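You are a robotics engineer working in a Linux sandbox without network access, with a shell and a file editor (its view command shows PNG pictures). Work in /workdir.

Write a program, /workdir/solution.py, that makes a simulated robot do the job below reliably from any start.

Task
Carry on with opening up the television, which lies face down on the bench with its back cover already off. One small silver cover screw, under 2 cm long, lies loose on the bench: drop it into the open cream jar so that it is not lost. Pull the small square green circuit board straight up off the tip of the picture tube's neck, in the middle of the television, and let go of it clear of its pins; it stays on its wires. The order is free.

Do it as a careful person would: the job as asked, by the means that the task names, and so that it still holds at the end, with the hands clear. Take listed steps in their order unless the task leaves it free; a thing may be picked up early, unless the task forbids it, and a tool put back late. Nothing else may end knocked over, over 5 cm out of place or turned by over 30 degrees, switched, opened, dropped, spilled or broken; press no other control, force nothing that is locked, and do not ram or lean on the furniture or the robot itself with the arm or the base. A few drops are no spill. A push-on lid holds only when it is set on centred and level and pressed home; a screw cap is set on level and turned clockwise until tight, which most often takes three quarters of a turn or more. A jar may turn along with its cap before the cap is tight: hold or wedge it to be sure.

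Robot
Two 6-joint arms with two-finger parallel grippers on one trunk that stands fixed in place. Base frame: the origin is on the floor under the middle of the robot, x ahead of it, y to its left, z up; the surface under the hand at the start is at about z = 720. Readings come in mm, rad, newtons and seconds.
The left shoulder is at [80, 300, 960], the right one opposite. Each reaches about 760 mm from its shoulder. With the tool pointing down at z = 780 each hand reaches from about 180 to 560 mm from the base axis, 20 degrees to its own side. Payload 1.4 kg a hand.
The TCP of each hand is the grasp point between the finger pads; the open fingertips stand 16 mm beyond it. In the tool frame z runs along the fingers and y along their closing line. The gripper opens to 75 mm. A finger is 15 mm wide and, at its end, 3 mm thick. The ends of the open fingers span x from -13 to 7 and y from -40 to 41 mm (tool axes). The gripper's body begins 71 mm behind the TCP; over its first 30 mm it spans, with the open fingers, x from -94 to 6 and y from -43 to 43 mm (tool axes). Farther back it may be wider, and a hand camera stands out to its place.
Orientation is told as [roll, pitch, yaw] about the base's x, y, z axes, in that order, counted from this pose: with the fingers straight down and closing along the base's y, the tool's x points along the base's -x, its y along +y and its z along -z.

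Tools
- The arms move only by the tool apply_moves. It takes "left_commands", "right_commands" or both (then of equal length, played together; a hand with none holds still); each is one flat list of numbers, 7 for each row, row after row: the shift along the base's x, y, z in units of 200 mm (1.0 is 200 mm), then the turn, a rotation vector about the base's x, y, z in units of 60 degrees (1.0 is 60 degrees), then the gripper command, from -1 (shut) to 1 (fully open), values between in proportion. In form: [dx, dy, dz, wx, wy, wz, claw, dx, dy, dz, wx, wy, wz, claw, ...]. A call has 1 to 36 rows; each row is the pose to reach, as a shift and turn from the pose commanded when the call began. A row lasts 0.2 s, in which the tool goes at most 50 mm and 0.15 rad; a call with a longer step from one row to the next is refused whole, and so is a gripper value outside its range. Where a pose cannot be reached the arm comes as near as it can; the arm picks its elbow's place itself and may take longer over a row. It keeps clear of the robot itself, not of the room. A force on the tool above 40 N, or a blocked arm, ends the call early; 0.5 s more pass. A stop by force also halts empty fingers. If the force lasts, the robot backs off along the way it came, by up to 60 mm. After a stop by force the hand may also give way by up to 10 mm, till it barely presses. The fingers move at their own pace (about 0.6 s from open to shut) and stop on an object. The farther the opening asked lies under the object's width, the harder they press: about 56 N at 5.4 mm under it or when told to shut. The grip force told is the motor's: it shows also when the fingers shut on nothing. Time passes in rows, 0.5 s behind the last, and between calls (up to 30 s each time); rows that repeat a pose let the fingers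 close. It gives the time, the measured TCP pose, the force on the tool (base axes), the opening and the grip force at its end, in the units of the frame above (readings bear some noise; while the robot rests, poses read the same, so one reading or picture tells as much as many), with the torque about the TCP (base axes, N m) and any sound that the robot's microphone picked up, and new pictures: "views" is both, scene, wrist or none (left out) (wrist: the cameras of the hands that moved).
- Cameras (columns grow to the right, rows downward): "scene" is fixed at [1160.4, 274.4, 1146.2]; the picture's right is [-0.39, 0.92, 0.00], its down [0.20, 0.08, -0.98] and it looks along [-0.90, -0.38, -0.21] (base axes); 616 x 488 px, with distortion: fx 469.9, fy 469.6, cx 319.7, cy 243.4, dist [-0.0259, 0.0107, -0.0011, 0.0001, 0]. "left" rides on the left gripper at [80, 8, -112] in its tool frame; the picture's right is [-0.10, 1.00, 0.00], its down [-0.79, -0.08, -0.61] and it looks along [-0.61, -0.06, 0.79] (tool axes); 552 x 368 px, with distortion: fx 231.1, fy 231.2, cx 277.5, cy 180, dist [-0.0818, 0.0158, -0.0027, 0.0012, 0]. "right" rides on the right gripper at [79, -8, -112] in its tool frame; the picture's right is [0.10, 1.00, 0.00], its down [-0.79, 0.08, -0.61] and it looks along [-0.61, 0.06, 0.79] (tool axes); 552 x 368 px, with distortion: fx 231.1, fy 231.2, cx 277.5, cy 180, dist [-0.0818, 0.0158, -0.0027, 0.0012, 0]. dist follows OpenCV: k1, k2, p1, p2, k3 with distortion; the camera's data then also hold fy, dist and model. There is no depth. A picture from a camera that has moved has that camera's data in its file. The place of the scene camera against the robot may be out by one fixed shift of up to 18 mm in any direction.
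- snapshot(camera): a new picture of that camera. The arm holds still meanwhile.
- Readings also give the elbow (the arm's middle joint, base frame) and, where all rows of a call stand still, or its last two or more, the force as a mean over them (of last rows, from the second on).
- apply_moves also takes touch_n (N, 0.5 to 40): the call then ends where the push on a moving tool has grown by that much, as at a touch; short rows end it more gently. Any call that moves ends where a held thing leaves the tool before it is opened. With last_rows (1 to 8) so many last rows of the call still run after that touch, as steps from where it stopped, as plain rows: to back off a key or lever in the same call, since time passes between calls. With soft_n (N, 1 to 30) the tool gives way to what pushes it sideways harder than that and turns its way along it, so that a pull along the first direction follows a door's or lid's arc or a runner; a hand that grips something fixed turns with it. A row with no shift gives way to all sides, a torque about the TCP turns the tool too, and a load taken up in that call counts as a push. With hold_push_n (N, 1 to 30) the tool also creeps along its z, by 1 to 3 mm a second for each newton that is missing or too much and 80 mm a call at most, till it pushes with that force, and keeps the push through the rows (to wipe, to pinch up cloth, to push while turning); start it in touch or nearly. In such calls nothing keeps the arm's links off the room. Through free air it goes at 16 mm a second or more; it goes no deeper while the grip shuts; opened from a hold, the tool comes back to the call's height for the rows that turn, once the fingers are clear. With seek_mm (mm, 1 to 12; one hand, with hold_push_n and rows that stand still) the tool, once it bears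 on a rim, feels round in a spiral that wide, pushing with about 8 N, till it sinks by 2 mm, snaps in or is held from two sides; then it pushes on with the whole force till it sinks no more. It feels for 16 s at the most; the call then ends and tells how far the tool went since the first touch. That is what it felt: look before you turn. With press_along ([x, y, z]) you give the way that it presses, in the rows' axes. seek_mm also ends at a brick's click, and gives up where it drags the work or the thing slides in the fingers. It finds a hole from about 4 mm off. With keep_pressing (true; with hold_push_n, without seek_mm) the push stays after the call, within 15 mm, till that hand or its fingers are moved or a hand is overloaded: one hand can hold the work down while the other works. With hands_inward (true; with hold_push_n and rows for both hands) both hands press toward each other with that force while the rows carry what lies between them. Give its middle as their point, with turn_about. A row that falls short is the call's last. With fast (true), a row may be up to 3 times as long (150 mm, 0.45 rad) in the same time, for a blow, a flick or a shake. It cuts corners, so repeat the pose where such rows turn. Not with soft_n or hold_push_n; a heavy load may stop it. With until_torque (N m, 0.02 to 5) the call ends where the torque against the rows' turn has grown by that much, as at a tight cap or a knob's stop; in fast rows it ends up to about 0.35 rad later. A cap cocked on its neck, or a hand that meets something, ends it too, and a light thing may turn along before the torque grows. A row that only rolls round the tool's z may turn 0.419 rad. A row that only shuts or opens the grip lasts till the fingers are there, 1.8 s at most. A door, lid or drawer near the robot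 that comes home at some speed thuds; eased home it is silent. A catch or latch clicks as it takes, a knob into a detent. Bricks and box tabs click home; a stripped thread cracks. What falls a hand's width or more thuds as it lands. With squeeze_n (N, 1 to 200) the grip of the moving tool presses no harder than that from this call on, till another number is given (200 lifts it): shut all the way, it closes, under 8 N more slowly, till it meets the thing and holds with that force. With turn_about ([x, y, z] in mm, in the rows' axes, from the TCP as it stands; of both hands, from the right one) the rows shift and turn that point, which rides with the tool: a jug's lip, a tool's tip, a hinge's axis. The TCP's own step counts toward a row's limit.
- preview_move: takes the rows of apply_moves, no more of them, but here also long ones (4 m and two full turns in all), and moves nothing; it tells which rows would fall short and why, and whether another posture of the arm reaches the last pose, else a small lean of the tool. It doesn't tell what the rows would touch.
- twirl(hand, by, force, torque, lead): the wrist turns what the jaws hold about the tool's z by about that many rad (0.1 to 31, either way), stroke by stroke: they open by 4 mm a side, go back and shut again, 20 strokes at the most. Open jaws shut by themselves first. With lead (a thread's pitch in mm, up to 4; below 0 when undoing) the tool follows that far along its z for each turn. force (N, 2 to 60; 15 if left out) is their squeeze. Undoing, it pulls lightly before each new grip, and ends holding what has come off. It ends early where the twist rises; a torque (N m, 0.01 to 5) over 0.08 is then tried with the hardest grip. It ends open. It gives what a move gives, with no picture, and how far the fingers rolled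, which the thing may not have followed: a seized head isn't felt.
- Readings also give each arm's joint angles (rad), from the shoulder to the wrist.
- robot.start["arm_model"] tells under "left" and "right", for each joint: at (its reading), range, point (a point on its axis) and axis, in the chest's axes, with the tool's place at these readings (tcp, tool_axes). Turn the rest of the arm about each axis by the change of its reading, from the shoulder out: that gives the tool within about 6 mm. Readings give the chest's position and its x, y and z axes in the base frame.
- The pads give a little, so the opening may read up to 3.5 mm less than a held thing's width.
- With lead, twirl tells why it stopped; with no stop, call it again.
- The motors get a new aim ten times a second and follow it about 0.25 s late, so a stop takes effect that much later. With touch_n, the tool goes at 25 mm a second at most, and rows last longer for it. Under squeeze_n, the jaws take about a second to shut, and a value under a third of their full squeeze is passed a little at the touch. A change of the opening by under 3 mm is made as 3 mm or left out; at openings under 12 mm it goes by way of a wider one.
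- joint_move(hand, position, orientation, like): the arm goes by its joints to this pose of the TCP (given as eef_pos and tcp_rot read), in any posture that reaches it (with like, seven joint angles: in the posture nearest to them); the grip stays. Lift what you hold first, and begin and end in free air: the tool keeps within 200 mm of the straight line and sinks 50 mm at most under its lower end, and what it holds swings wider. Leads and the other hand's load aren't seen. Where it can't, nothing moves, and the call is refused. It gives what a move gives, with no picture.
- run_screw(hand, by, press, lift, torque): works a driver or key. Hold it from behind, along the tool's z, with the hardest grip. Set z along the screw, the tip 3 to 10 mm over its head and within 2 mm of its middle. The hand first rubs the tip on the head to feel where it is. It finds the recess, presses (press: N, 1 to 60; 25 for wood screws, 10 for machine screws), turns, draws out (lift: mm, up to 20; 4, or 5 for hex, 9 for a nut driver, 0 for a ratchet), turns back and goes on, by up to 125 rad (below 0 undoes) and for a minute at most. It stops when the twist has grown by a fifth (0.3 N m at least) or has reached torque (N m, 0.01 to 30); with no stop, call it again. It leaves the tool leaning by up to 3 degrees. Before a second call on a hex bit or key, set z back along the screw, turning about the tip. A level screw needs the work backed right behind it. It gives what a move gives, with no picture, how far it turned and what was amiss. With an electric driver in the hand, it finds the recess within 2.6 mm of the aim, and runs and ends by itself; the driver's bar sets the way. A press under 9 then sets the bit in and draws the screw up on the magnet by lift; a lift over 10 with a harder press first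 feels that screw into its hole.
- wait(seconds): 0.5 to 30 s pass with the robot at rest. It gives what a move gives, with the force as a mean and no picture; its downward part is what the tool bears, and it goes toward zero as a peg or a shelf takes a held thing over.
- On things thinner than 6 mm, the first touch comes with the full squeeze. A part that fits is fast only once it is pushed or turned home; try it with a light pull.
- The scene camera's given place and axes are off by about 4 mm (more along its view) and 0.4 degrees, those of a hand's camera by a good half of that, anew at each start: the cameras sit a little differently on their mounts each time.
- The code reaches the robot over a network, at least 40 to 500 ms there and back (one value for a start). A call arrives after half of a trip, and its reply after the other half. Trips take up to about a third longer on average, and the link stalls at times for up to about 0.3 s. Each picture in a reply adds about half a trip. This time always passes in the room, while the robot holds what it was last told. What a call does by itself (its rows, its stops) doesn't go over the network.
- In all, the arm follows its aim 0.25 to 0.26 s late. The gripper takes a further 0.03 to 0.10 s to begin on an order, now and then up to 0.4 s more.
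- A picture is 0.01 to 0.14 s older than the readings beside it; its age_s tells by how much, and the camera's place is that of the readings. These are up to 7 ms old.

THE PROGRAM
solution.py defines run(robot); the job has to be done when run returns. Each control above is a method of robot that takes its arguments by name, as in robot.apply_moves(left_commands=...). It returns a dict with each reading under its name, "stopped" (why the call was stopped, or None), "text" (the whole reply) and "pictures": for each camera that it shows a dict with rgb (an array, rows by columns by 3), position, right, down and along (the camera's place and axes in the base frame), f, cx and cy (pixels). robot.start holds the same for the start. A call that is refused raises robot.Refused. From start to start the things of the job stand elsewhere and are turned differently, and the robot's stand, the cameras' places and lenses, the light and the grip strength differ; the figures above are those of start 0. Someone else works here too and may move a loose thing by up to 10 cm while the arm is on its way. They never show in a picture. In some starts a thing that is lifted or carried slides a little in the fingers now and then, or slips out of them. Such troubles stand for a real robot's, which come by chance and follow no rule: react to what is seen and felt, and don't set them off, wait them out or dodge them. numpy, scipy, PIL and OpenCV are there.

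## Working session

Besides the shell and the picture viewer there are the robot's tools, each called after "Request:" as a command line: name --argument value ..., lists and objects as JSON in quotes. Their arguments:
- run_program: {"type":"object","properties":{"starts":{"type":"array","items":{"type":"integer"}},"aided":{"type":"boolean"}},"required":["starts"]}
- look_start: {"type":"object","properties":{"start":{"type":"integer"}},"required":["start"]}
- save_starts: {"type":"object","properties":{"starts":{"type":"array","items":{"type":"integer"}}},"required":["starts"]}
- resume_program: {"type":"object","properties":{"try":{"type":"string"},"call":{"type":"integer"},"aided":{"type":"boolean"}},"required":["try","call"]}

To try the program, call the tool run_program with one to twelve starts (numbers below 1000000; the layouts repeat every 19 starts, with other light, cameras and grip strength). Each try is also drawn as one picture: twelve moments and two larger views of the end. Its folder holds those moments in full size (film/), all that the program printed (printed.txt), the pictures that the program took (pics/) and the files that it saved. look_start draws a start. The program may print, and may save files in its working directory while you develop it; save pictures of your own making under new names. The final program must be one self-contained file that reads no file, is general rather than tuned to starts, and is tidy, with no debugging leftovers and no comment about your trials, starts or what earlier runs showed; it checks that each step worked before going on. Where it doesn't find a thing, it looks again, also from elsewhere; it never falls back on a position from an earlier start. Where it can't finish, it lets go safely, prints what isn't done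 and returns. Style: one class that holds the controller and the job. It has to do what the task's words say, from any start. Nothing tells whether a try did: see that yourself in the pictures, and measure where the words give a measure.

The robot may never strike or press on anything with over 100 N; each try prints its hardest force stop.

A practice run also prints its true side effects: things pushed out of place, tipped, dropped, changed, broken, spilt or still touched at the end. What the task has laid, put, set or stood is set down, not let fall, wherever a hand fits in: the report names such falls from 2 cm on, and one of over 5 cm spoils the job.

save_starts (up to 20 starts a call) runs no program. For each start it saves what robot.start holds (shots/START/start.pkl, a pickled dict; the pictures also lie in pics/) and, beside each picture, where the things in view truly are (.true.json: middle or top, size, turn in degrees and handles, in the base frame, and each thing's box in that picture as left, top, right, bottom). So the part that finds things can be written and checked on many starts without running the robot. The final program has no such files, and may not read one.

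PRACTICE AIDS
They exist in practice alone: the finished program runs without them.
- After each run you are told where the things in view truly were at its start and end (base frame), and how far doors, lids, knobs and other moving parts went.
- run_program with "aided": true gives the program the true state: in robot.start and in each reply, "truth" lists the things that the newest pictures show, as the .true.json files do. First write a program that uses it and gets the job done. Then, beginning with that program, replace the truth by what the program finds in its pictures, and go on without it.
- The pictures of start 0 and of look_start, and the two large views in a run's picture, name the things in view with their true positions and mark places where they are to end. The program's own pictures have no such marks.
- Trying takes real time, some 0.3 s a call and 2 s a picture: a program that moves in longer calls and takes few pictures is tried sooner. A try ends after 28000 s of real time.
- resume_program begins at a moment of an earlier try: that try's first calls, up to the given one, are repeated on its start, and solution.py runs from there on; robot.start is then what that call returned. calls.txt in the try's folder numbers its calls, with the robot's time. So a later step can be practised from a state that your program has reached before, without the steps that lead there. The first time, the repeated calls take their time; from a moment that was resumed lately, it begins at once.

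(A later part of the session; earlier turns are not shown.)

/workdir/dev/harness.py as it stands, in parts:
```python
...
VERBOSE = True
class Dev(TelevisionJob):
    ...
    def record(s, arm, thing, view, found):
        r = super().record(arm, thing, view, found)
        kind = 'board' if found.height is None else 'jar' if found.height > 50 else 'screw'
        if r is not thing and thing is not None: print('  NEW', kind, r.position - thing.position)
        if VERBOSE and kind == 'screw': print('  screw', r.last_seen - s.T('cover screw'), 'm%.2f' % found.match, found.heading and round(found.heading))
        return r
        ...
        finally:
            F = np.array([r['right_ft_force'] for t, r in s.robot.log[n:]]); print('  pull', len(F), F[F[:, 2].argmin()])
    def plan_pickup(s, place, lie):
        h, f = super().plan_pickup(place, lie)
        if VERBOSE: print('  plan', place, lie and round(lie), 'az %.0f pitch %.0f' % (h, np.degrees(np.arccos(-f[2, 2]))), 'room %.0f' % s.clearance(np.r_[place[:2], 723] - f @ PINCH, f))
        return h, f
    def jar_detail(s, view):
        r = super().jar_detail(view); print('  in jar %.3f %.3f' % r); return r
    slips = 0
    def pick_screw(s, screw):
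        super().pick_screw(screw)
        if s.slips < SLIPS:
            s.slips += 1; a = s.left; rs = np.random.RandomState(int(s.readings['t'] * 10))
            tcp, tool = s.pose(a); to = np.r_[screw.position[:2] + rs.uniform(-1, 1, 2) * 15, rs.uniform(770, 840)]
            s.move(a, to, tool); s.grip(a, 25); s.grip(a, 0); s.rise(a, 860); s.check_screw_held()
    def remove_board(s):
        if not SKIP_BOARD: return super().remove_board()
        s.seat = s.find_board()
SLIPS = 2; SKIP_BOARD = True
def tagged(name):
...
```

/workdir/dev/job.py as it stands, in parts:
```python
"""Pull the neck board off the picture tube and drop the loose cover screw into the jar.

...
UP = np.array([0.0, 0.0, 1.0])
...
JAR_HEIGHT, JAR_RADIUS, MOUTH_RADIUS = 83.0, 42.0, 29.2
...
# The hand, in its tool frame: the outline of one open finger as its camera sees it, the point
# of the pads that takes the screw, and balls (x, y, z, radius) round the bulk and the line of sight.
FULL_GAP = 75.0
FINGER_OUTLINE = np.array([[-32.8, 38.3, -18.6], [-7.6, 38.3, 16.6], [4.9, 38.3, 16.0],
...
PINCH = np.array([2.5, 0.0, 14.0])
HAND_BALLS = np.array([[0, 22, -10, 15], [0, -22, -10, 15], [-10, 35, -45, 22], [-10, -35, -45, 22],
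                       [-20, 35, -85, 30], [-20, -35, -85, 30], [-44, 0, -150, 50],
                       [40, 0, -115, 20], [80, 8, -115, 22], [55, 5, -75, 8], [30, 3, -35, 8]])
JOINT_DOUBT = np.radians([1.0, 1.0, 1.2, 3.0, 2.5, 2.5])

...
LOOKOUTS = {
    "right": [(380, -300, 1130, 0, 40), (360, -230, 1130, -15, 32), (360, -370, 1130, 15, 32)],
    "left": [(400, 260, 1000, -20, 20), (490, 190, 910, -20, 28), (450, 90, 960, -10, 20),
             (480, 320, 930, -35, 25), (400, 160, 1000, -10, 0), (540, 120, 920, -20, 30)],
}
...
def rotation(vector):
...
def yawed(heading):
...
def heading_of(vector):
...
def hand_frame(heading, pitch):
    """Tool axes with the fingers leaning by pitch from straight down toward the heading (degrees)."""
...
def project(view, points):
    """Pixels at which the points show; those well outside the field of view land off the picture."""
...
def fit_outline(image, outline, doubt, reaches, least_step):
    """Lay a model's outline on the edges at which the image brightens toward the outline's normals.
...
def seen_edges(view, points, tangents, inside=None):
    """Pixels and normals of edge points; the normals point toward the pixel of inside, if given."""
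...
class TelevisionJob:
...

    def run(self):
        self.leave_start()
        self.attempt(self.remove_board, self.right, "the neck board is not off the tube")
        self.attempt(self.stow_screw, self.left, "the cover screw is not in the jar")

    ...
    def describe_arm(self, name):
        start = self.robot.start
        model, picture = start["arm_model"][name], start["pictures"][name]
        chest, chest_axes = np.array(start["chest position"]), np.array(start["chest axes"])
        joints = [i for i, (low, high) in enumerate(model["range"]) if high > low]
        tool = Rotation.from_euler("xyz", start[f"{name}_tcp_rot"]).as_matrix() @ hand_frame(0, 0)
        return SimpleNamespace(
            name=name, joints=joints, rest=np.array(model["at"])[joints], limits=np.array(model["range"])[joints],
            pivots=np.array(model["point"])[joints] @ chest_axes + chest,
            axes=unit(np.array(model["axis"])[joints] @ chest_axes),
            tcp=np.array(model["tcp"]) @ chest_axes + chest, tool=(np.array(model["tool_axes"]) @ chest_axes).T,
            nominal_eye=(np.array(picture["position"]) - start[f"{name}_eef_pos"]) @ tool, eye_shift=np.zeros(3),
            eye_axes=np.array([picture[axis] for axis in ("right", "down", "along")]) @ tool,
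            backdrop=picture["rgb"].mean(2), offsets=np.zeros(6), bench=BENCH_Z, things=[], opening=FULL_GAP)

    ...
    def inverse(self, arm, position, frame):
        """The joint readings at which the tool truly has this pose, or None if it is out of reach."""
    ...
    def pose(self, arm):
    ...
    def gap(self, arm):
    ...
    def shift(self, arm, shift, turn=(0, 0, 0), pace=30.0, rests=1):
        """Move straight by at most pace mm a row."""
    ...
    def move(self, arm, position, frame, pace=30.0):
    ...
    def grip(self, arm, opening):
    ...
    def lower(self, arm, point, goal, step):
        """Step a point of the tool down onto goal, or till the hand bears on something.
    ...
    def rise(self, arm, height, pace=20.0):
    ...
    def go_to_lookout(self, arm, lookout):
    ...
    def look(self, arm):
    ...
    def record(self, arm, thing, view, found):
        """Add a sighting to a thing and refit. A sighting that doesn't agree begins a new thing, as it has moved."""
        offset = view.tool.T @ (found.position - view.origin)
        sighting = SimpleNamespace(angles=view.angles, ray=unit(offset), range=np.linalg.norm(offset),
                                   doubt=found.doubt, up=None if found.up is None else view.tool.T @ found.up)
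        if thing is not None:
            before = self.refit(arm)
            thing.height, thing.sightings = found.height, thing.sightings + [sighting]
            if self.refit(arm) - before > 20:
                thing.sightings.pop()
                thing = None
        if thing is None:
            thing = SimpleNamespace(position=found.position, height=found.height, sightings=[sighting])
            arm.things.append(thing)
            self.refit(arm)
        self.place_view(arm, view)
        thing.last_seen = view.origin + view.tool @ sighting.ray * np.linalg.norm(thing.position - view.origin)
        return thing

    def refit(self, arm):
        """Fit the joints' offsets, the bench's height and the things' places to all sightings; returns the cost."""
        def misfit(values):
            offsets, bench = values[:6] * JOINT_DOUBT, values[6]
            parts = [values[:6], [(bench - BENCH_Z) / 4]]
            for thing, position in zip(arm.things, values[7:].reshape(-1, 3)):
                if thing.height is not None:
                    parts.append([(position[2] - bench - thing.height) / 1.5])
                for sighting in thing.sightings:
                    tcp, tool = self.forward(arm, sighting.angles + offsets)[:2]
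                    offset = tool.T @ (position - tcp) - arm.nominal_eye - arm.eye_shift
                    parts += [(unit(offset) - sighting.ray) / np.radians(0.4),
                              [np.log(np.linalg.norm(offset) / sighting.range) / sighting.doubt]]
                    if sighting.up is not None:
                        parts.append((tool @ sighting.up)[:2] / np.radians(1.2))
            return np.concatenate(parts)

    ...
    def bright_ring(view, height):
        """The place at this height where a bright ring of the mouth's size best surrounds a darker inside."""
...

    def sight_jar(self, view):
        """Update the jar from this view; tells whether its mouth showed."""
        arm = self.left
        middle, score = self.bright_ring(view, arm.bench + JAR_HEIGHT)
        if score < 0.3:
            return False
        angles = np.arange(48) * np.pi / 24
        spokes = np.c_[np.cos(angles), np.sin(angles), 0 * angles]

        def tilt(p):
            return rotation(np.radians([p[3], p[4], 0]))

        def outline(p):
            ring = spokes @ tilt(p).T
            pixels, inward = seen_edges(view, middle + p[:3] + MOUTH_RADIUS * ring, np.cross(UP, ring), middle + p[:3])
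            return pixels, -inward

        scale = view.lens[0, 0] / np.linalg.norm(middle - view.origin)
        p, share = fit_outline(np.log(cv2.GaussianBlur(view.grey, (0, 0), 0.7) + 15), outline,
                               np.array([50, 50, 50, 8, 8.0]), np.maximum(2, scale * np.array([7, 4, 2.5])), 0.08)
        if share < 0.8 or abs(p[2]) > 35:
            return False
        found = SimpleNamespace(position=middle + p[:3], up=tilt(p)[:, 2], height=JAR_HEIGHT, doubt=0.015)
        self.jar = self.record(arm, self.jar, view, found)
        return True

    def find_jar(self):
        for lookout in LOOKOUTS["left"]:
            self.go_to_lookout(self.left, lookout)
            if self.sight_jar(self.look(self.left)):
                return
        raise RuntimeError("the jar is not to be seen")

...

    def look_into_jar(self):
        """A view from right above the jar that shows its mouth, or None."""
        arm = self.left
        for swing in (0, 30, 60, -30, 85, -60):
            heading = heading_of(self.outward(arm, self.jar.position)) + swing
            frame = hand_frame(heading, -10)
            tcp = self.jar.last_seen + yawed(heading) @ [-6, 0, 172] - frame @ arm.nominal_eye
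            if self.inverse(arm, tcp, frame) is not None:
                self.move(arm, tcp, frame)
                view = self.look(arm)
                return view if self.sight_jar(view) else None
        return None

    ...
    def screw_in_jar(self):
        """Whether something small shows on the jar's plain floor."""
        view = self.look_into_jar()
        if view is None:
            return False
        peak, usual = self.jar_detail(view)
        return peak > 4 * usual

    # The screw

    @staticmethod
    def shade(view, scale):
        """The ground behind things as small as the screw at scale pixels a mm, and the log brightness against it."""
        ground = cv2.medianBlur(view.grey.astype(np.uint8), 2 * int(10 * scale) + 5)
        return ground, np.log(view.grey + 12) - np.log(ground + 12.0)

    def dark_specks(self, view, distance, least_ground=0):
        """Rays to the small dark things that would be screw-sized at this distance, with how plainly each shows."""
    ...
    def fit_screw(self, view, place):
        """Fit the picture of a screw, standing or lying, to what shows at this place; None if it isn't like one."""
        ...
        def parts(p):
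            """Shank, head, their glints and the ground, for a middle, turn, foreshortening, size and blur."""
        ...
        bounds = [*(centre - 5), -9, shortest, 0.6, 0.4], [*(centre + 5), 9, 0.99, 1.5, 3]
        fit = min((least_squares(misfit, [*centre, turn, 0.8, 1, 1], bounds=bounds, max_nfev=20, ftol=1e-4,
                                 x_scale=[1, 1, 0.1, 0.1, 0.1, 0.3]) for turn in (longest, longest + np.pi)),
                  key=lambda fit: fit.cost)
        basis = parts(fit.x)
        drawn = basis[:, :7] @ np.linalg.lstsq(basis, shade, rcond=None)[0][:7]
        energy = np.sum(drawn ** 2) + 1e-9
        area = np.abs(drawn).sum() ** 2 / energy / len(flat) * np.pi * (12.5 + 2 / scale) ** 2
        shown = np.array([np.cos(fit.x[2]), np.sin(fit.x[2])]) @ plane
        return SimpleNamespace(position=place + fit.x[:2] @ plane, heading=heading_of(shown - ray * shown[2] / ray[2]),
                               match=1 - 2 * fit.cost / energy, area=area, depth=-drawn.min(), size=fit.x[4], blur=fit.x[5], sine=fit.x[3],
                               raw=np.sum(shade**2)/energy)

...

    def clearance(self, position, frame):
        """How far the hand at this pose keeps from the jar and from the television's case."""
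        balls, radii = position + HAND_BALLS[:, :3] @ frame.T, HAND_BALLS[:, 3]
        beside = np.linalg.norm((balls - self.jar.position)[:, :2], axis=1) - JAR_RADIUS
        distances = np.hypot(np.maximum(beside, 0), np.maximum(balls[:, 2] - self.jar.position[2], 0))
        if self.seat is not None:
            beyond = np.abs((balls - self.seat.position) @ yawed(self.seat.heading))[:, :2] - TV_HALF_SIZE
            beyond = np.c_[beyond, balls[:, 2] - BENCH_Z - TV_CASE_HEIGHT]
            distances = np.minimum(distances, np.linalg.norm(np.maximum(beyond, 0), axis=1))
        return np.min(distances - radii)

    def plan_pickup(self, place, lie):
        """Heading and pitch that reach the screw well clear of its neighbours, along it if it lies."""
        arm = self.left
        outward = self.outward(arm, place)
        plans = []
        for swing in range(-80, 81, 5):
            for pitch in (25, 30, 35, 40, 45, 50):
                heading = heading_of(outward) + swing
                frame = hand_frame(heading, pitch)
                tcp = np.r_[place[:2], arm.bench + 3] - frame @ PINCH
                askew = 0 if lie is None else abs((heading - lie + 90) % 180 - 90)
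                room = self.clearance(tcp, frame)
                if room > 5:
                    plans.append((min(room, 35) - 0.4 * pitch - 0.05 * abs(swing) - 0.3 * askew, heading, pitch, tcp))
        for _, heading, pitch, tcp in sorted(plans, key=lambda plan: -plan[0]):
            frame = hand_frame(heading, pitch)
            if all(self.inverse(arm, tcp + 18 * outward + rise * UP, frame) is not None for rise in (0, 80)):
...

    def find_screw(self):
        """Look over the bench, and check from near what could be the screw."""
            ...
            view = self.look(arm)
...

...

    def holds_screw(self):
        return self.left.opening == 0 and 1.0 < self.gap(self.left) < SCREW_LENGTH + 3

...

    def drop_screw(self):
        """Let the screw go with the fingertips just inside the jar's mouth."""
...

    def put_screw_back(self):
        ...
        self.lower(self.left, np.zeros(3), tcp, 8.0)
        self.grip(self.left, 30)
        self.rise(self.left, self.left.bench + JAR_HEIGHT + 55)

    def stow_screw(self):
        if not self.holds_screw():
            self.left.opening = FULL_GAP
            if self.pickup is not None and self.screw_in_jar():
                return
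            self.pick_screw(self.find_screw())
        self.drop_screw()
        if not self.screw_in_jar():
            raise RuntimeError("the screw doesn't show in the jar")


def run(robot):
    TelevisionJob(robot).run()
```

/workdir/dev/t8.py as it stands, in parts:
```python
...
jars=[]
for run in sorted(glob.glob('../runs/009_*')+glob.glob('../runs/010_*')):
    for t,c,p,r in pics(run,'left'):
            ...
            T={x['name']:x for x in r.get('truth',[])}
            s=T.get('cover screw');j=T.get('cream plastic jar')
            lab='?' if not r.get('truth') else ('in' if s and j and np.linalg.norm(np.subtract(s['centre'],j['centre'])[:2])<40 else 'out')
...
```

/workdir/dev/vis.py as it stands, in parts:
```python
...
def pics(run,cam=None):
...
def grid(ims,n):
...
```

View /workdir/dev/b.png

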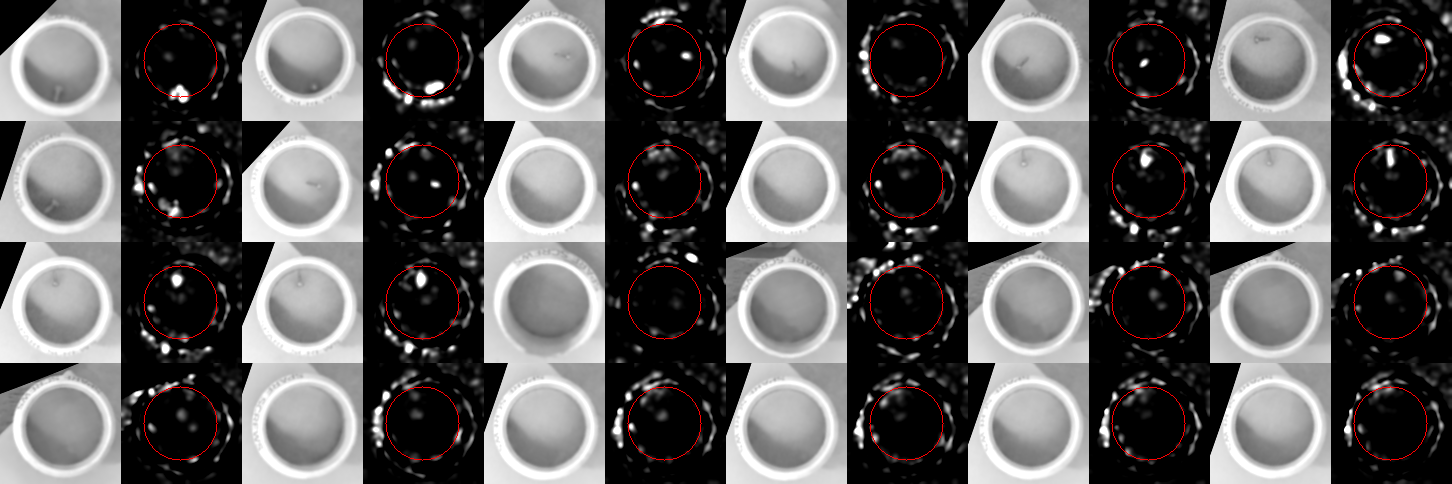

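```bash
cd /workdir/dev; cat > t9.py <<'E'
from vis import pics,grid,proj
import numpy as np,cv2,glob,sys
from job import *
from scipy.ndimage import gaussian_filter as gf
class Fake:
    Refused=KeyError
    def snapshot(s,camera): return {'pictures':{camera:s.p}}
ims=[]
for run in sorted(glob.glob('../runs/009_*')+glob.glob('../runs/010_*')):
    A=pics(run);F=Fake();F.start=A[0][3];J=TelevisionJob(F)
    for t,c,p,r in A:
        if c!='left' or t not in('look_into_jar','find_screw','drop_screw'): continue
        F.p=p;J.readings.update(r);view=J.look(J.left)
        if t!='look_into_jar': J.sight_jar(view);continue
        middle,score=J.bright_ring(view,J.jar.position[2])
        angles = np.arange(48) * np.pi / 24
        spokes = np.c_[np.cos(angles), np.sin(angles), 0 * angles]
        def tilt(p): return rotation(np.radians([p[3], p[4], 0]))
        def outline(p):
            ring = spokes @ tilt(p).T
            pixels, inward = seen_edges(view, middle + p[:3] + MOUTH_RADIUS * ring, np.cross(UP, ring), middle + p[:3])
            return pixels, -inward
        scale = view.lens[0, 0] / np.linalg.norm(middle - view.origin)
        pp, share = fit_outline(np.log(cv2.GaussianBlur(view.grey, (0, 0), 0.7) + 15), outline, np.array([50, 50, 50, 8, 8.0]), np.maximum(2, scale * np.array([7, 4, 2.5])), 0.08)
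        mid=middle+pp[:3]
        across = np.stack(np.mgrid[-42:42:0.7, -42:42:0.7], -1)
        radius = np.linalg.norm(across, axis=-1)
        points = mid + np.c_[across.reshape(-1, 2), np.zeros(radius.size)]@tilt(pp).T
        pixels = project(view, points).reshape(across.shape).astype(np.float32)
        floor = cv2.remap(np.sqrt(view.grey+5).astype(np.float32), pixels, None, cv2.INTER_CUBIC)
        out=[]
        for s in (2.0,):
            a,b,c_=[gf(floor,s,order=o) for o in((2,0),(1,1),(0,2))]
            E=np.abs(np.abs(a+c_)/2-np.hypot((a-c_)/2,b));E=gf(E,2)
            for R in (22,24,26,28): out.append(E[radius<R].max()/np.median(E[radius<24]))
        T={x['name']:x for x in r.get('truth',[])}
        s=T.get('cover screw');j=T.get('cream plastic jar')
        lab='in' if not r.get('truth') else ('in' if s and j and np.linalg.norm(np.subtract(s['centre'],j['centre'])[:2])<40 else 'out')
        print(run[-11:],lab,'%.2f'%share,(mid-view.origin).round(),np.round(out,1),'%.4f %.4f'%(E[radius<24].max(),np.median(E[radius<24])))
        im=np.hstack([np.clip(floor*18,0,255),np.clip(E*6000,0,255)]).astype(np.uint8);im=cv2.cvtColor(im,cv2.COLOR_GRAY2BGR);cv2.circle(im,(60+120,60),int(24/.7),(0,0,255));cv2.circle(im,(60,60),int(29.2/.7),(0,0,255));ims.append(im)
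cv2.imwrite('b.png',grid(ims,6))
E
python t9.py
```

```text
009_start21 in 0.73 [  -3.    7. -187.] [10. 10. 11. 11.] 0.0403 0.0040
009_start22 in 0.85 [   1.    8. -190.] [ 8.1 15.5 18.4 18.4] 0.0690 0.0045
009_start26 in 0.85 [   6.    1. -194.] [8.3 8.3 8.3 8.9] 0.0417 0.0050
009_start30 in 0.85 [   1.    9. -201.] [5.6 5.6 8.5 9.9] 0.0286 0.0051
009_start33 in 0.71 [   2.    8. -188.] [6.3 6.3 6.4 7.2] 0.0365 0.0058
009_start34 in 0.81 [   1.    8. -185.] [5.4 5.4 5.4 6.3] 0.0385 0.0072
009_start36 in 0.81 [  -2.    7. -187.] [9. 9. 9. 9.] 0.0555 0.0062
009_start39 in 0.77 [  -2.    4. -186.] [7.7 7.7 7.7 7.7] 0.0390 0.0050
010_start41 out 0.77 [  -1.    3. -167.] [3.2 3.4 6.2 6.5] 0.0167 0.0050
010_start41 out 0.77 [   1.   -2. -169.] [3.5 5.9 7.9 7.9] 0.0303 0.0051
010_start41 in 0.79 [  -2.    7. -191.] [6.6 6.6 6.6 7.2] 0.0367 0.0055
010_start41 in 0.79 [  -2.    4. -180.] [4.  5.5 6.2 6.2] 0.0305 0.0055
010_start41 in 0.81 [  -1.    7. -181.] [6.7 6.7 6.7 6.7] 0.0358 0.0054
010_start41 in 0.77 [  -5.    5. -181.] [6.6 6.6 9.1 9.5] 0.0360 0.0055
010_start45 out 0.88 [  15.   -1. -187.] [2.4 2.4 4.3 7.2] 0.0111 0.0046
010_start50 out 0.71 [  10.   -2. -174.] [3.1 4.7 7.  7.5] 0.0185 0.0039
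010_start50 out 0.50 [   1.   -6. -165.] [3.4 3.7 5.6 6.8] 0.0161 0.0044
010_start50 out 0.73 [  -1.   -3. -190.] [3.  3.8 6.5 7.3] 0.0143 0.0038
010_start50 in 0.94 [  -0.   -1. -193.] [4.4 4.4 4.7 7.3] 0.0169 0.0038
010_start55 out 0.65 [   3.   10. -186.] [3.8 3.8 7.4 9.4] 0.0176 0.0046
010_start55 out 0.75 [  -1.    4. -179.] [ 2.9  4.  10.5 13.1] 0.0161 0.0041
010_start55 out 0.77 [  -2.    3. -178.] [ 2.9  5.9 11.  11.3] 0.0245 0.0042
010_start55 out 0.79 [  -3.    4. -182.] [3.2 6.1 9.5 9.6] 0.0275 0.0045
010_start55 out 0.79 [  -1.    2. -180.] [4.2 4.9 8.2 8.2] 0.0214 0.0044
```

View /workdir/dev/b.png

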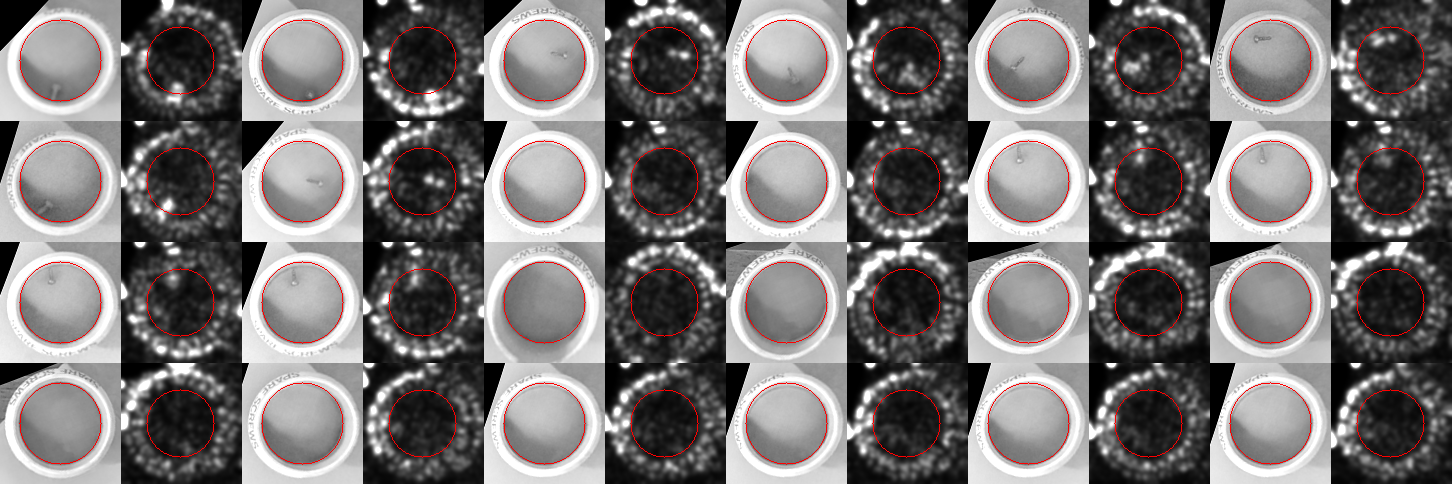

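```bash
cd /workdir/dev; python - <<'E'
s=open('t9.py').read()
a=s.index("        across = np.stack");b=s.index("        T={x")
s=s[:a]+'''        across = np.stack(np.mgrid[-36:36:0.7, -36:36:0.7, 0:1], -1)[:,:,0]
        radius = np.linalg.norm(across, axis=-1)
        image=np.sqrt(cv2.GaussianBlur(view.grey,(0,0),0.8)+5)
        def sample(turn):
            pts=mid+(across*np.minimum(1,(MOUTH_RADIUS-2)/radius[...,None])).reshape(-1,3)@(tilt(pp)@yawed(turn)).T
            return map_coordinates(image,project(view,pts).T[::-1],order=1).reshape(radius.shape)
        floor=sample(0)
        r1=np.abs(floor-median_filter(floor,13));r2=np.abs(floor-np.median([sample(t) for t in range(-20,21,5)],0))
        out=[]
        for E in (r1,np.where(radius>18,np.minimum(r1,r2),r1)):
            E=np.sqrt(cv2.GaussianBlur(E**2,(0,0),2.))
            for R in (22,24,26): out.append(E[radius<R].max()/np.median(E[radius<18]))
        floor=np.pad(floor,((8,9),(8,9)));E=np.pad(E,((8,9),(8,9)))/6;radius=np.pad(radius,((8,9),(8,9)),constant_values=99)
'''+s[b:]
open('t9.py','w').write(s)
E
python t9.py
```

```text
009_start21 in 0.73 [  -3.    7. -187.] [14.6 14.6 14.8 14.7 14.7 14.7] 0.1245 0.0067
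009_start22 in 0.85 [   1.    8. -190.] [10.9 21.2 24.2 10.3 20.3 23.1] 0.1594 0.0069
009_start26 in 0.85 [   6.    1. -194.] [9.6 9.6 9.6 9.8 9.8 9.8] 0.1085 0.0078
009_start30 in 0.85 [   1.    9. -201.] [10.6 10.6 10.6 11.  11.  11. ] 0.1322 0.0081
009_start33 in 0.71 [   2.    8. -188.] [12.2 12.2 12.2 12.3 12.3 12.3] 0.1809 0.0111
009_start34 in 0.81 [   1.    8. -185.] [13.3 13.3 13.3 13.5 13.5 13.5] 0.1944 0.0139
009_start36 in 0.81 [  -2.    7. -187.] [ 9.  11.2 11.6  9.  11.3 11.7] 0.1468 0.0118
009_start39 in 0.77 [  -2.    4. -186.] [12.7 12.7 12.7 13.1 13.1 13.1] 0.1704 0.0090
010_start41 out 0.77 [  -1.    3. -167.] [ 2.9  7.6 10.6  2.2  2.4  3.4] 0.0271 0.0098
010_start41 out 0.77 [   1.   -2. -169.] [ 3.9  9.7 12.8  2.6  5.7  7.8] 0.0657 0.0105
010_start41 in 0.79 [  -2.    7. -191.] [11.3 11.3 11.3 10.7 10.7 10.7] 0.1232 0.0104
010_start41 in 0.79 [  -2.    4. -180.] [ 8.8 10.  10.2  8.9  9.6  9.6] 0.1136 0.0105
010_start41 in 0.81 [  -1.    7. -181.] [11.8 11.8 11.8 12.1 12.1 12.1] 0.1262 0.0097
010_start41 in 0.77 [  -5.    5. -181.] [11.9 11.9 11.9 12.1 12.1 12.1] 0.1406 0.0108
010_start45 out 0.88 [  15.   -1. -187.] [2.7 3.4 4.6 2.5 2.8 3. ] 0.0248 0.0076
010_start50 out 0.71 [  10.   -2. -174.] [ 5.5 10.9 12.4  3.3  4.6  5.6] 0.0364 0.0070
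010_start50 out 0.50 [   1.   -6. -165.] [ 4.7 10.  12.3  3.5  4.6  6. ] 0.0454 0.0084
010_start50 out 0.73 [  -1.   -3. -190.] [2.5 3.4 5.3 2.5 2.5 4. ] 0.0215 0.0070
010_start50 in 0.94 [  -0.   -1. -193.] [4.7 4.7 4.7 3.6 3.6 3.6] 0.0288 0.0068
010_start55 out 0.65 [   3.   10. -186.] [3.7 4.3 6.4 2.6 2.6 3.4] 0.0242 0.0078
010_start55 out 0.75 [  -1.    4. -179.] [3.6 5.2 7.8 3.1 3.4 6.2] 0.0295 0.0073
010_start55 out 0.77 [  -2.    3. -178.] [ 3.1  7.2 10.6  3.1  4.   4. ] 0.0345 0.0076
010_start55 out 0.79 [  -3.    4. -182.] [3.3 6.6 9.2 3.4 3.4 3.4] 0.0312 0.0078
010_start55 out 0.79 [  -1.    2. -180.] [ 3.9  7.9 10.9  3.9  3.9  4.3] 0.0341 0.0075
```

```bash
cd /workdir/dev; python - <<'E'
import pickle,numpy as np,cv2
from vis import grid
R=pickle.load(open('cand.pkl','rb'))
g=lambda r: 38<r['area']<150 and r['depth']>.33
print('true',sum(r['lab'] for r in R),'rejected',[(round(r['d']),round(r['area']),round(r['depth'],2)) for r in R if r['lab'] and not g(r)])
F=[r for r in R if not r['lab'] and g(r)]
print('false',sum(not r['lab'] for r in R),'passed',[(round(r['d']),round(r['clar'],1),round(r['match'],2),round(r['area']),round(r['depth'],2),round(r['size'],2),round(r['blur'],1)) for r in F])
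cv2.imwrite('a.png',grid([r['im'] for r in F]+[r['im'] for r in R if r['lab'] and not g(r)],10))
E
```

```text
true 134 rejected [(525, 152, np.float64(0.34)), (403, 218, np.float64(0.66)), (404, 306, np.float64(0.53)), (404, 268, np.float64(0.58)), (539, 235, np.float64(0.76))]
false 489 passed [(536, np.float64(7.8), np.float64(0.98), 43, np.float64(0.39), np.float64(1.0), np.float64(0.5)), (180, np.float64(6.4), np.float64(-0.03), 146, np.float64(0.48), np.float64(1.43), np.float64(1.1)), (196, np.float64(5.1), np.float64(0.81), 140, np.float64(1.57), np.float64(1.28), np.float64(1.3)), (497, np.float64(6.2), np.float64(0.91), 42, np.float64(0.34), np.float64(1.0), np.float64(0.4)), (295, np.float64(8.9), np.float64(0.58), 122, np.float64(0.59), np.float64(1.34), np.float64(0.5)), (192, np.float64(4.6), np.float64(0.61), 127, np.float64(1.35), np.float64(1.5), np.float64(1.0)), (313, np.float64(9.2), np.float64(0.92), 128, np.float64(1.28), np.float64(1.24), np.float64(1.0)), (242, np.float64(7.1), np.float64(0.32), 144, np.float64(0.4), np.float64(1.09), np.float64(1.5)), (226, np.float64(7.7), np.float64(0.4), 138, np.float64(0.47), np.float64(1.19), np.float64(1.3)), (253, np.float64(8.7), np.float64(0.61), 122, np.float64(0.45), np.float64(1.09), np.float64(1.1)), (176, np.float64(6.4), np.float64(0.24), 131, np.float64(0.55), np.float64(1.29), np.float64(1.3)), (200, np.float64(5.5), np.float64(0.77), 137, np.float64(1.59), np.float64(1.5), np.float64(0.8)), (203, np.float64(4.9), np.float64(0.49), 150, np.float64(0.48), np.float64(1.36), np.float64(0.8)), (257, np.float64(8.2), np.float64(0.45), 99, np.float64(0.68), np.float64(1.2), np.float64(1.0)), (469, np.float64(10.3), np.float64(0.76), 55, np.float64(0.49), np.float64(1.01), np.float64(0.4)), (225, np.float64(7.8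), np.float64(0.69), 148, np.float64(0.72), np.float64(0.99), np.float64(1.6)), (219, np.float64(6.4), np.float64(0.45), 136, np.float64(0.41), np.float64(0.97), np.float64(2.1)), (467, np.float64(8.2), np.float64(0.55), 124, np.float64(0.4), np.float64(0.99), np.float64(0.9)), (263, np.float64(4.5), np.float64(0.61), 109, np.float64(0.49), np.float64(1.21), np.float64(0.4)), (212, np.float64(6.2), np.float64(0.12), 97, np.float64(0.34), np.float64(1.15), np.float64(0.8)), (483, np.float64(7.4), np.float64(0.24), 129, np.float64(0.49), np.float64(1.0), np.float64(0.4)), (557, np.float64(7.9), np.float64(0.69), 117, np.float64(0.35), np.float64(1.0), np.float64(1.0)), (281, np.float64(8.6), np.float64(0.81), 121, np.float64(1.42), np.float64(1.2), np.float64(1.2)), (207, np.float64(4.8), np.float64(0.7), 102, np.float64(0.38), np.float64(0.99), np.float64(1.6)), (169, np.float64(3.5), np.float64(0.27), 102, np.float64(0.58), np.float64(1.17), np.float64(0.7)), (241, np.float64(8.4), np.float64(0.14), 76, np.float64(0.55), np.float64(1.04), np.float64(0.8)), (270, np.float64(4.8), np.float64(0.84), 133, np.float64(1.36), np.float64(1.5), np.float64(0.6)), (506, np.float64(8.3), np.float64(0.55), 69, np.float64(0.41), np.float64(1.02), np.float64(0.6)), (261, np.float64(7.9), np.float64(0.31), 130, np.float64(0.51), np.float64(1.17), np.float64(1.1)), (281, np.float64(6.6), np.float64(0.27), 150, np.float64(0.51), np.float64(1.18), np.float64(1.1)), (474, np.float64(7.7), np.float64(0.73), 97, np.float64(0.36), np.float64(1.01), np.float64(0.8)), (517, np.float64(7.6), np.float64(0.35), 69, np.float64(0.34), np.float64(1.01), np.float64(0.5)), (511, np.float64(8.8), np.float64(0.42), 68, np.float64(0.4), np.float64(1.01), np.float64(0.5)), (259, np.float64(7.6), np.float64(0.29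), 121, np.float64(0.47), np.float64(1.06), np.float64(1.2)), (508, np.float64(10.1), np.float64(0.69), 82, np.float64(0.45), np.float64(1.02), np.float64(0.8)), (481, np.float64(5.7), np.float64(0.95), 96, np.float64(0.47), np.float64(1.0), np.float64(0.6))]
```

```bash
cd /workdir/dev; cp job.py job_v1.py; python - <<'E'
s=open('job.py').read()
def rep(a,b,n=1):
    global s
    assert s.count(a)==n,(a,s.count(a))
    s=s.replace(a,b)
def between(a,b,new):
    global s
    i=s.index(a);j=s.index(b,i);s=s[:i]+new+s[j:]

rep('''# of the pads that takes the screw, and balls (x, y, z, radius) round the bulk and the line of sight.
FULL_GAP = 75.0''','''# of the pads that takes the screw, and balls (x, y, z, radius) round the line of sight and the
# hand's bulk at the narrow gap.
FULL_GAP, NARROW_GAP = 75.0, 28.0''')
between('HAND_BALLS = ','JOINT_DOUBT','''HAND_BALLS = np.array([[0, 13, 7, 9], [0, -13, 7, 9], [-8, 15, -15, 15], [-8, -15, -15, 15], [-15, 15, -45, 24],
                       [-15, -15, -45, 24], [-18, 26, -88, 26], [-18, -26, -88, 26], [-68, 26, -88, 26],
                       [-68, -26, -88, 26], [-44, 0, -150, 55], [40, 0, -115, 20], [80, 8, -115, 24],
                       [55, 5, -75, 8], [30, 3, -35, 8]])
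''')
# estimator
rep('''            thing.height, thing.sightings = found.height, thing.sightings + [sighting]
''','''            thing.sightings = thing.sightings[-11:] + [sighting]
''')
rep('''                    parts.append([(position[2] - bench - thing.height) / 1.5])
''','''                    height, doubt = thing.height
                    parts.append([(position[2] - bench - height) / doubt])
''')
rep('''        """Add a sighting to a thing and refit. A sighting that doesn't agree begins a new thing, as it has moved."""
''','''        """Add a sighting to a thing and refit. A sighting that doesn't agree begins a new thing, as it has moved.

        found holds the position, the share by which its range is in doubt and, where they are known,
        the thing's upward axis and its height over the bench with that height's doubt.
        """
''')
# jar
between('    def sight_jar(self, view):','    def find_jar','''    def fit_mouth(self, view):
        """The rim of the jar's mouth as it shows in this view, or None."""
        middle, score = self.bright_ring(view, self.left.bench + JAR_HEIGHT)
        if score < 0.3:
            return None
        angles = np.arange(48) * np.pi / 24
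        spokes = np.c_[np.cos(angles), np.sin(angles), 0 * angles]

        def frame(p):
            return rotation(np.radians([p[3], p[4], 0]))

        def outline(p):
            ring = spokes @ frame(p).T
            pixels, inward = seen_edges(view, middle + p[:3] + MOUTH_RADIUS * ring, np.cross(UP, ring), middle + p[:3])
            return pixels, -inward

        scale = view.lens[0, 0] / np.linalg.norm(middle - view.origin)
        p, share = fit_outline(np.log(cv2.GaussianBlur(view.grey, (0, 0), 0.7) + 15), outline,
                               np.array([50, 50, 50, 8, 8.0]), np.maximum(2, scale * np.array([7, 4, 2.5])), 0.08)
        if share < 0.45 or abs(p[2]) > 35:
            return None
        return SimpleNamespace(position=middle + p[:3], frame=frame(p), up=frame(p)[:, 2], height=(JAR_HEIGHT, 1.5),
                               doubt=0.015, share=share)

    def sight_jar(self, view):
        """Update the jar from this view; tells whether its mouth showed clearly."""
        mouth = self.fit_mouth(view)
        if mouth is None or mouth.share < 0.8:
            return False
        self.jar = self.record(self.left, self.jar, view, mouth)
        return True

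''')
between('    def look_into_jar(self):','    # The screw\n','''    def look_into_jar(self, place):
        """A view from right above this place, or None if the camera doesn't get there."""
        arm = self.left
        for swing in (0, 30, 60, -30, 85, -60):
            heading = heading_of(self.outward(arm, place)) + swing
            frame = hand_frame(heading, -10)
            tcp = place + yawed(heading) @ [-4, 0, 172] - frame @ arm.nominal_eye
            if self.inverse(arm, tcp, frame) is not None:
                self.move(arm, tcp, frame)
                return self.look(arm)
        return None

    @staticmethod
    def floor_detail(view, mouth):
        """How far the plainest detail on the jar's floor stands out from the grain; bands along the rim don't count."""
        across = np.stack(np.mgrid[-36:36:0.7, -36:36:0.7], -1)
        radius = np.linalg.norm(across, axis=-1)
        inside = (across * np.minimum(1, (MOUTH_RADIUS - 2) / radius[..., None])).reshape(-1, 2)
        image = np.sqrt(cv2.GaussianBlur(view.grey, (0, 0), 0.8) + 5)

        def floor(turn):
            pixels = project(view, mouth.position + inside @ (mouth.frame @ yawed(turn))[:, :2].T)
            return map_coordinates(image, pixels.T[::-1], order=1).reshape(radius.shape)

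        detail = np.abs(floor(0) - median_filter(floor(0), 13))
        along_rim = np.abs(floor(0) - np.median([floor(turn) for turn in range(-20, 21, 5)], axis=0))
        detail = np.sqrt(cv2.GaussianBlur(np.where(radius > 18, np.minimum(detail, along_rim), detail) ** 2, (0, 0), 2))
        return detail[radius < MOUTH_RADIUS - 5].max() / (np.median(detail[radius < 18]) + 1e-3)

    def screw_in_jar(self):
        """Whether something small shows on the jar's plain floor."""
        place = self.jar.last_seen
        for _ in range(2):
            view = self.look_into_jar(place)
            mouth = view and self.fit_mouth(view)
            if mouth is None:
                return False
            if self.floor_detail(view, mouth) > 7:
                return True
            place = np.r_[mouth.position[:2], place[2]]
        return False

''')
between('''        shown = np.array([np.cos(fit.x[2])''','    def clearance','''        if not (38 < area < 145 and drawn.min() < -0.33 and fit.x[4] < 1.2):
            return None
        shown = np.array([np.cos(fit.x[2]), np.sin(fit.x[2])]) @ plane
        return SimpleNamespace(position=place + fit.x[:2] @ plane, up=None, height=(5.5, 3.0), doubt=0.3,
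                               heading=heading_of(shown - ray * shown[2] / ray[2]), match=1 - 2 * fit.cost / energy)

    def best_screws(self, view, specks):
        """The fits that look like the screw among the plainest of these (clarity, place) specks, the best first."""
        screws = []
        for clarity, place in sorted(specks, key=lambda speck: -speck[0])[:5]:
            screw = self.fit_screw(view, place)
            if screw is not None and clarity * screw.match > 1.5:
                screw.score = clarity * screw.match
                screws.append(screw)
        return sorted(screws, key=lambda screw: -screw.score)

    def behind_jar(self, view, place):
        sight = np.linspace(0, JAR_HEIGHT, 30)[:, None] * (view.origin - place) / (view.origin - place)[2] + place
        return self.jar is not None and np.linalg.norm((sight - self.jar.position)[:, :2], axis=1).min() < JAR_RADIUS - 4

    def screws_on_bench(self, view):
        specks, least_ground = [], 0.5 * np.percentile(view.grey, 85)
        for nearest, farthest in ((120, 190), (190, 280), (280, 400), (400, 580)):
            for clarity, ray in self.dark_specks(view, np.sqrt(nearest * farthest), least_ground):
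                distance = (self.left.bench + 6 - view.origin[2]) / min(ray[2], -1e-3)
                place = view.origin + ray * distance
                if (nearest <= distance < farthest and np.linalg.norm((place - self.left.pivots[0])[:2]) < 760
                        and not self.behind_jar(view, place)):
                    specks.append((clarity, place))
        return self.best_screws(view, specks)

    def sight_screw(self, screw, place, within):
        """Look for the screw near the line of sight to a place."""
        view = self.look(self.left)
        distance = np.linalg.norm(place - view.origin)
        specks = [(clarity, view.origin + ray * distance) for clarity, ray in self.dark_specks(view, distance)]
        found = self.best_screws(view, [speck for speck in specks if np.linalg.norm(speck[1] - place) < within])
        if not found:
            return None
        screw = self.record(self.left, screw, view, found[0])
        screw.heading = found[0].heading
        return screw

''')
between('    def plan_pickup','    def holds_screw','''    def plan_pickup(self, place, lie=None):
        """Heading and tool axes that reach the screw well clear of its neighbours and along its lie, or None."""
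        arm = self.left
        outward = self.outward(arm, place)
        plans = []
        for swing in range(-80, 81, 5):
            for pitch in (25, 30, 35, 40, 45, 50):
                heading = heading_of(outward) + swing
                frame = hand_frame(heading, pitch)
                tcp = np.r_[place[:2], arm.bench + 3] - frame @ PINCH
                askew = 0 if lie is None else abs((heading - lie + 90) % 180 - 90)
                room = self.clearance(tcp, frame)
                cost = 0.4 * pitch + 2 * max(pitch - 45, 0) + 0.05 * abs(swing) + 0.3 * askew - min(room, 35)
                if room > 4:
                    plans.append((cost, heading, frame, tcp))
        for _, heading, frame, tcp in sorted(plans, key=lambda plan: plan[0]):
            if all(self.inverse(arm, tcp + 15 * outward + rise * UP, frame) is not None for rise in (0, 80)):
                return heading, frame
        return None

    def find_screw(self):
        """Look over the bench and check from near what could be the screw, the doubtful last. None if it isn't there."""
        arm, suspects, checked = self.left, [], []
        arm.things = [thing for thing in arm.things if thing is self.jar]
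        for count, lookout in enumerate(LOOKOUTS["left"], 1):
            arm.opening = FULL_GAP
            self.go_to_lookout(arm, lookout)
            view = self.look(arm)
            self.sight_jar(view)
            suspects = sorted(suspects + self.screws_on_bench(view), key=lambda fit: -fit.score)
            if count < 2 or self.jar is None:
                continue
            for suspect in suspects[:6]:
                if ((suspect.score > 8 or count == len(LOOKOUTS["left"]))
                        and all(np.linalg.norm(suspect.position - place) > 25 for place in checked)):
                    checked.append(suspect.position)
                    screw = self.inspect(suspect.position)
                    if screw is not None:
                        return screw
        if self.jar is None:
            raise RuntimeError("the jar is not to be seen")
        return None

    def inspect(self, place):
        """The screw as seen from two sides at this place, or None."""
        arm, screw, plan = self.left, None, self.plan_pickup(place)
        if plan is None:
            return None
        heading, frame = plan
        arm.opening = NARROW_GAP
        for offset in ([-45, 35, 120], [-35, -35, 105]):
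            position = place + yawed(heading) @ offset
            while self.clearance(position, frame) < 15:
                position += 10 * UP
            self.move(arm, position, frame)
            screw = self.sight_screw(screw, place, 45)
            if screw is None:
                return None
            place = screw.last_seen
        return screw

    def pick_screw(self, screw):
        """Come down over the screw, looking on the way, and pinch it with the fingertips at the bench."""
        arm, plan, sightings = self.left, self.plan_pickup(screw.position, screw.heading), []
        if plan is None:
            raise RuntimeError("there is no clear way to the screw")
        heading, frame = plan
        self.move(arm, screw.last_seen + yawed(heading) @ [-20, 0, 105], frame)
        for height in (70, 36):
            self.move(arm, screw.last_seen + height * UP - frame @ PINCH, frame, pace=15.0)
            sightings.append(self.sight_screw(screw, screw.last_seen, 15))
        sightings = [seen for seen in sightings if seen is not None]
        if not sightings or sightings[-1] is not screw:
            raise RuntimeError("the screw is no longer where it was")
        if self.lower(arm, PINCH, screw.last_seen + 2 * UP, 5.0) > 7:
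            raise RuntimeError("the fingers don't get down to the screw")
        self.shift(arm, -8 * UP, pace=3.0)
        self.pickup = self.pose(arm)
        self.grip(arm, 0)
        self.check_screw_held()
        self.rise(arm, arm.bench + JAR_HEIGHT + 55, pace=15.0)
        self.check_screw_held()

''')
rep('self.grip(self.left, 30)','self.grip(self.left, NARROW_GAP)')
between('    def stow_screw','\n\ndef run(','''    def stow_screw(self):
        if not self.holds_screw():
            screw = self.find_screw()
            if screw is None and self.pickup is not None and self.screw_in_jar():
                return
            if screw is None:
                raise RuntimeError("the screw is not to be seen")
            self.pick_screw(screw)
        self.drop_screw()
        if not self.screw_in_jar():
            if self.find_screw() is not None:
                raise RuntimeError("the screw has missed the jar")
            print("The screw was let go inside the jar's mouth and isn't on the bench, but doesn't show in the jar.")
''')
open('job.py','w').write(s)

h=open('harness.py').read()
h=h.replace("found.height > 50","found.height[0] > 50")
i=h.index("    def plan_pickup");j=h.index("    slips = 0")
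h=h[:i]+'''    def plan_pickup(s, place, lie=None):
        r = super().plan_pickup(place, lie)
        if r is None: print('  no plan', place); return r
        h, f = r
        if VERBOSE: print('  plan', place, lie and round(lie), 'az %.0f pitch %.0f' % (h, np.degrees(np.arccos(-f[2, 2]))), 'room %.0f' % s.clearance(np.r_[place[:2], 723] - f @ PINCH, f))
        return h, f
    def floor_detail(s, view, mouth):
        r = super().floor_detail(view, mouth); print('  in jar %.1f' % r); return r
    def check_screw_held(s):
        if s.robot.tag == 'drop_screw' and s.pose(s.left)[0][2] < s.jar.position[2] + 25:
            m = s.fit_mouth(s.look(s.left)); tcp, tool = s.pose(s.left); print('  mouth', m and (m.position - tcp - tool @ PINCH, round(m.share, 2)))
        super().check_screw_held()
'''+h[j:]
h=h.replace("SLIPS = 2; SKIP_BOARD = True","SLIPS = 0; SKIP_BOARD = False")
open('harness.py','w').write(h)
E
cat job.py harness.py > ../solution.py; python -c "import job"
```

```text
(no output)
```

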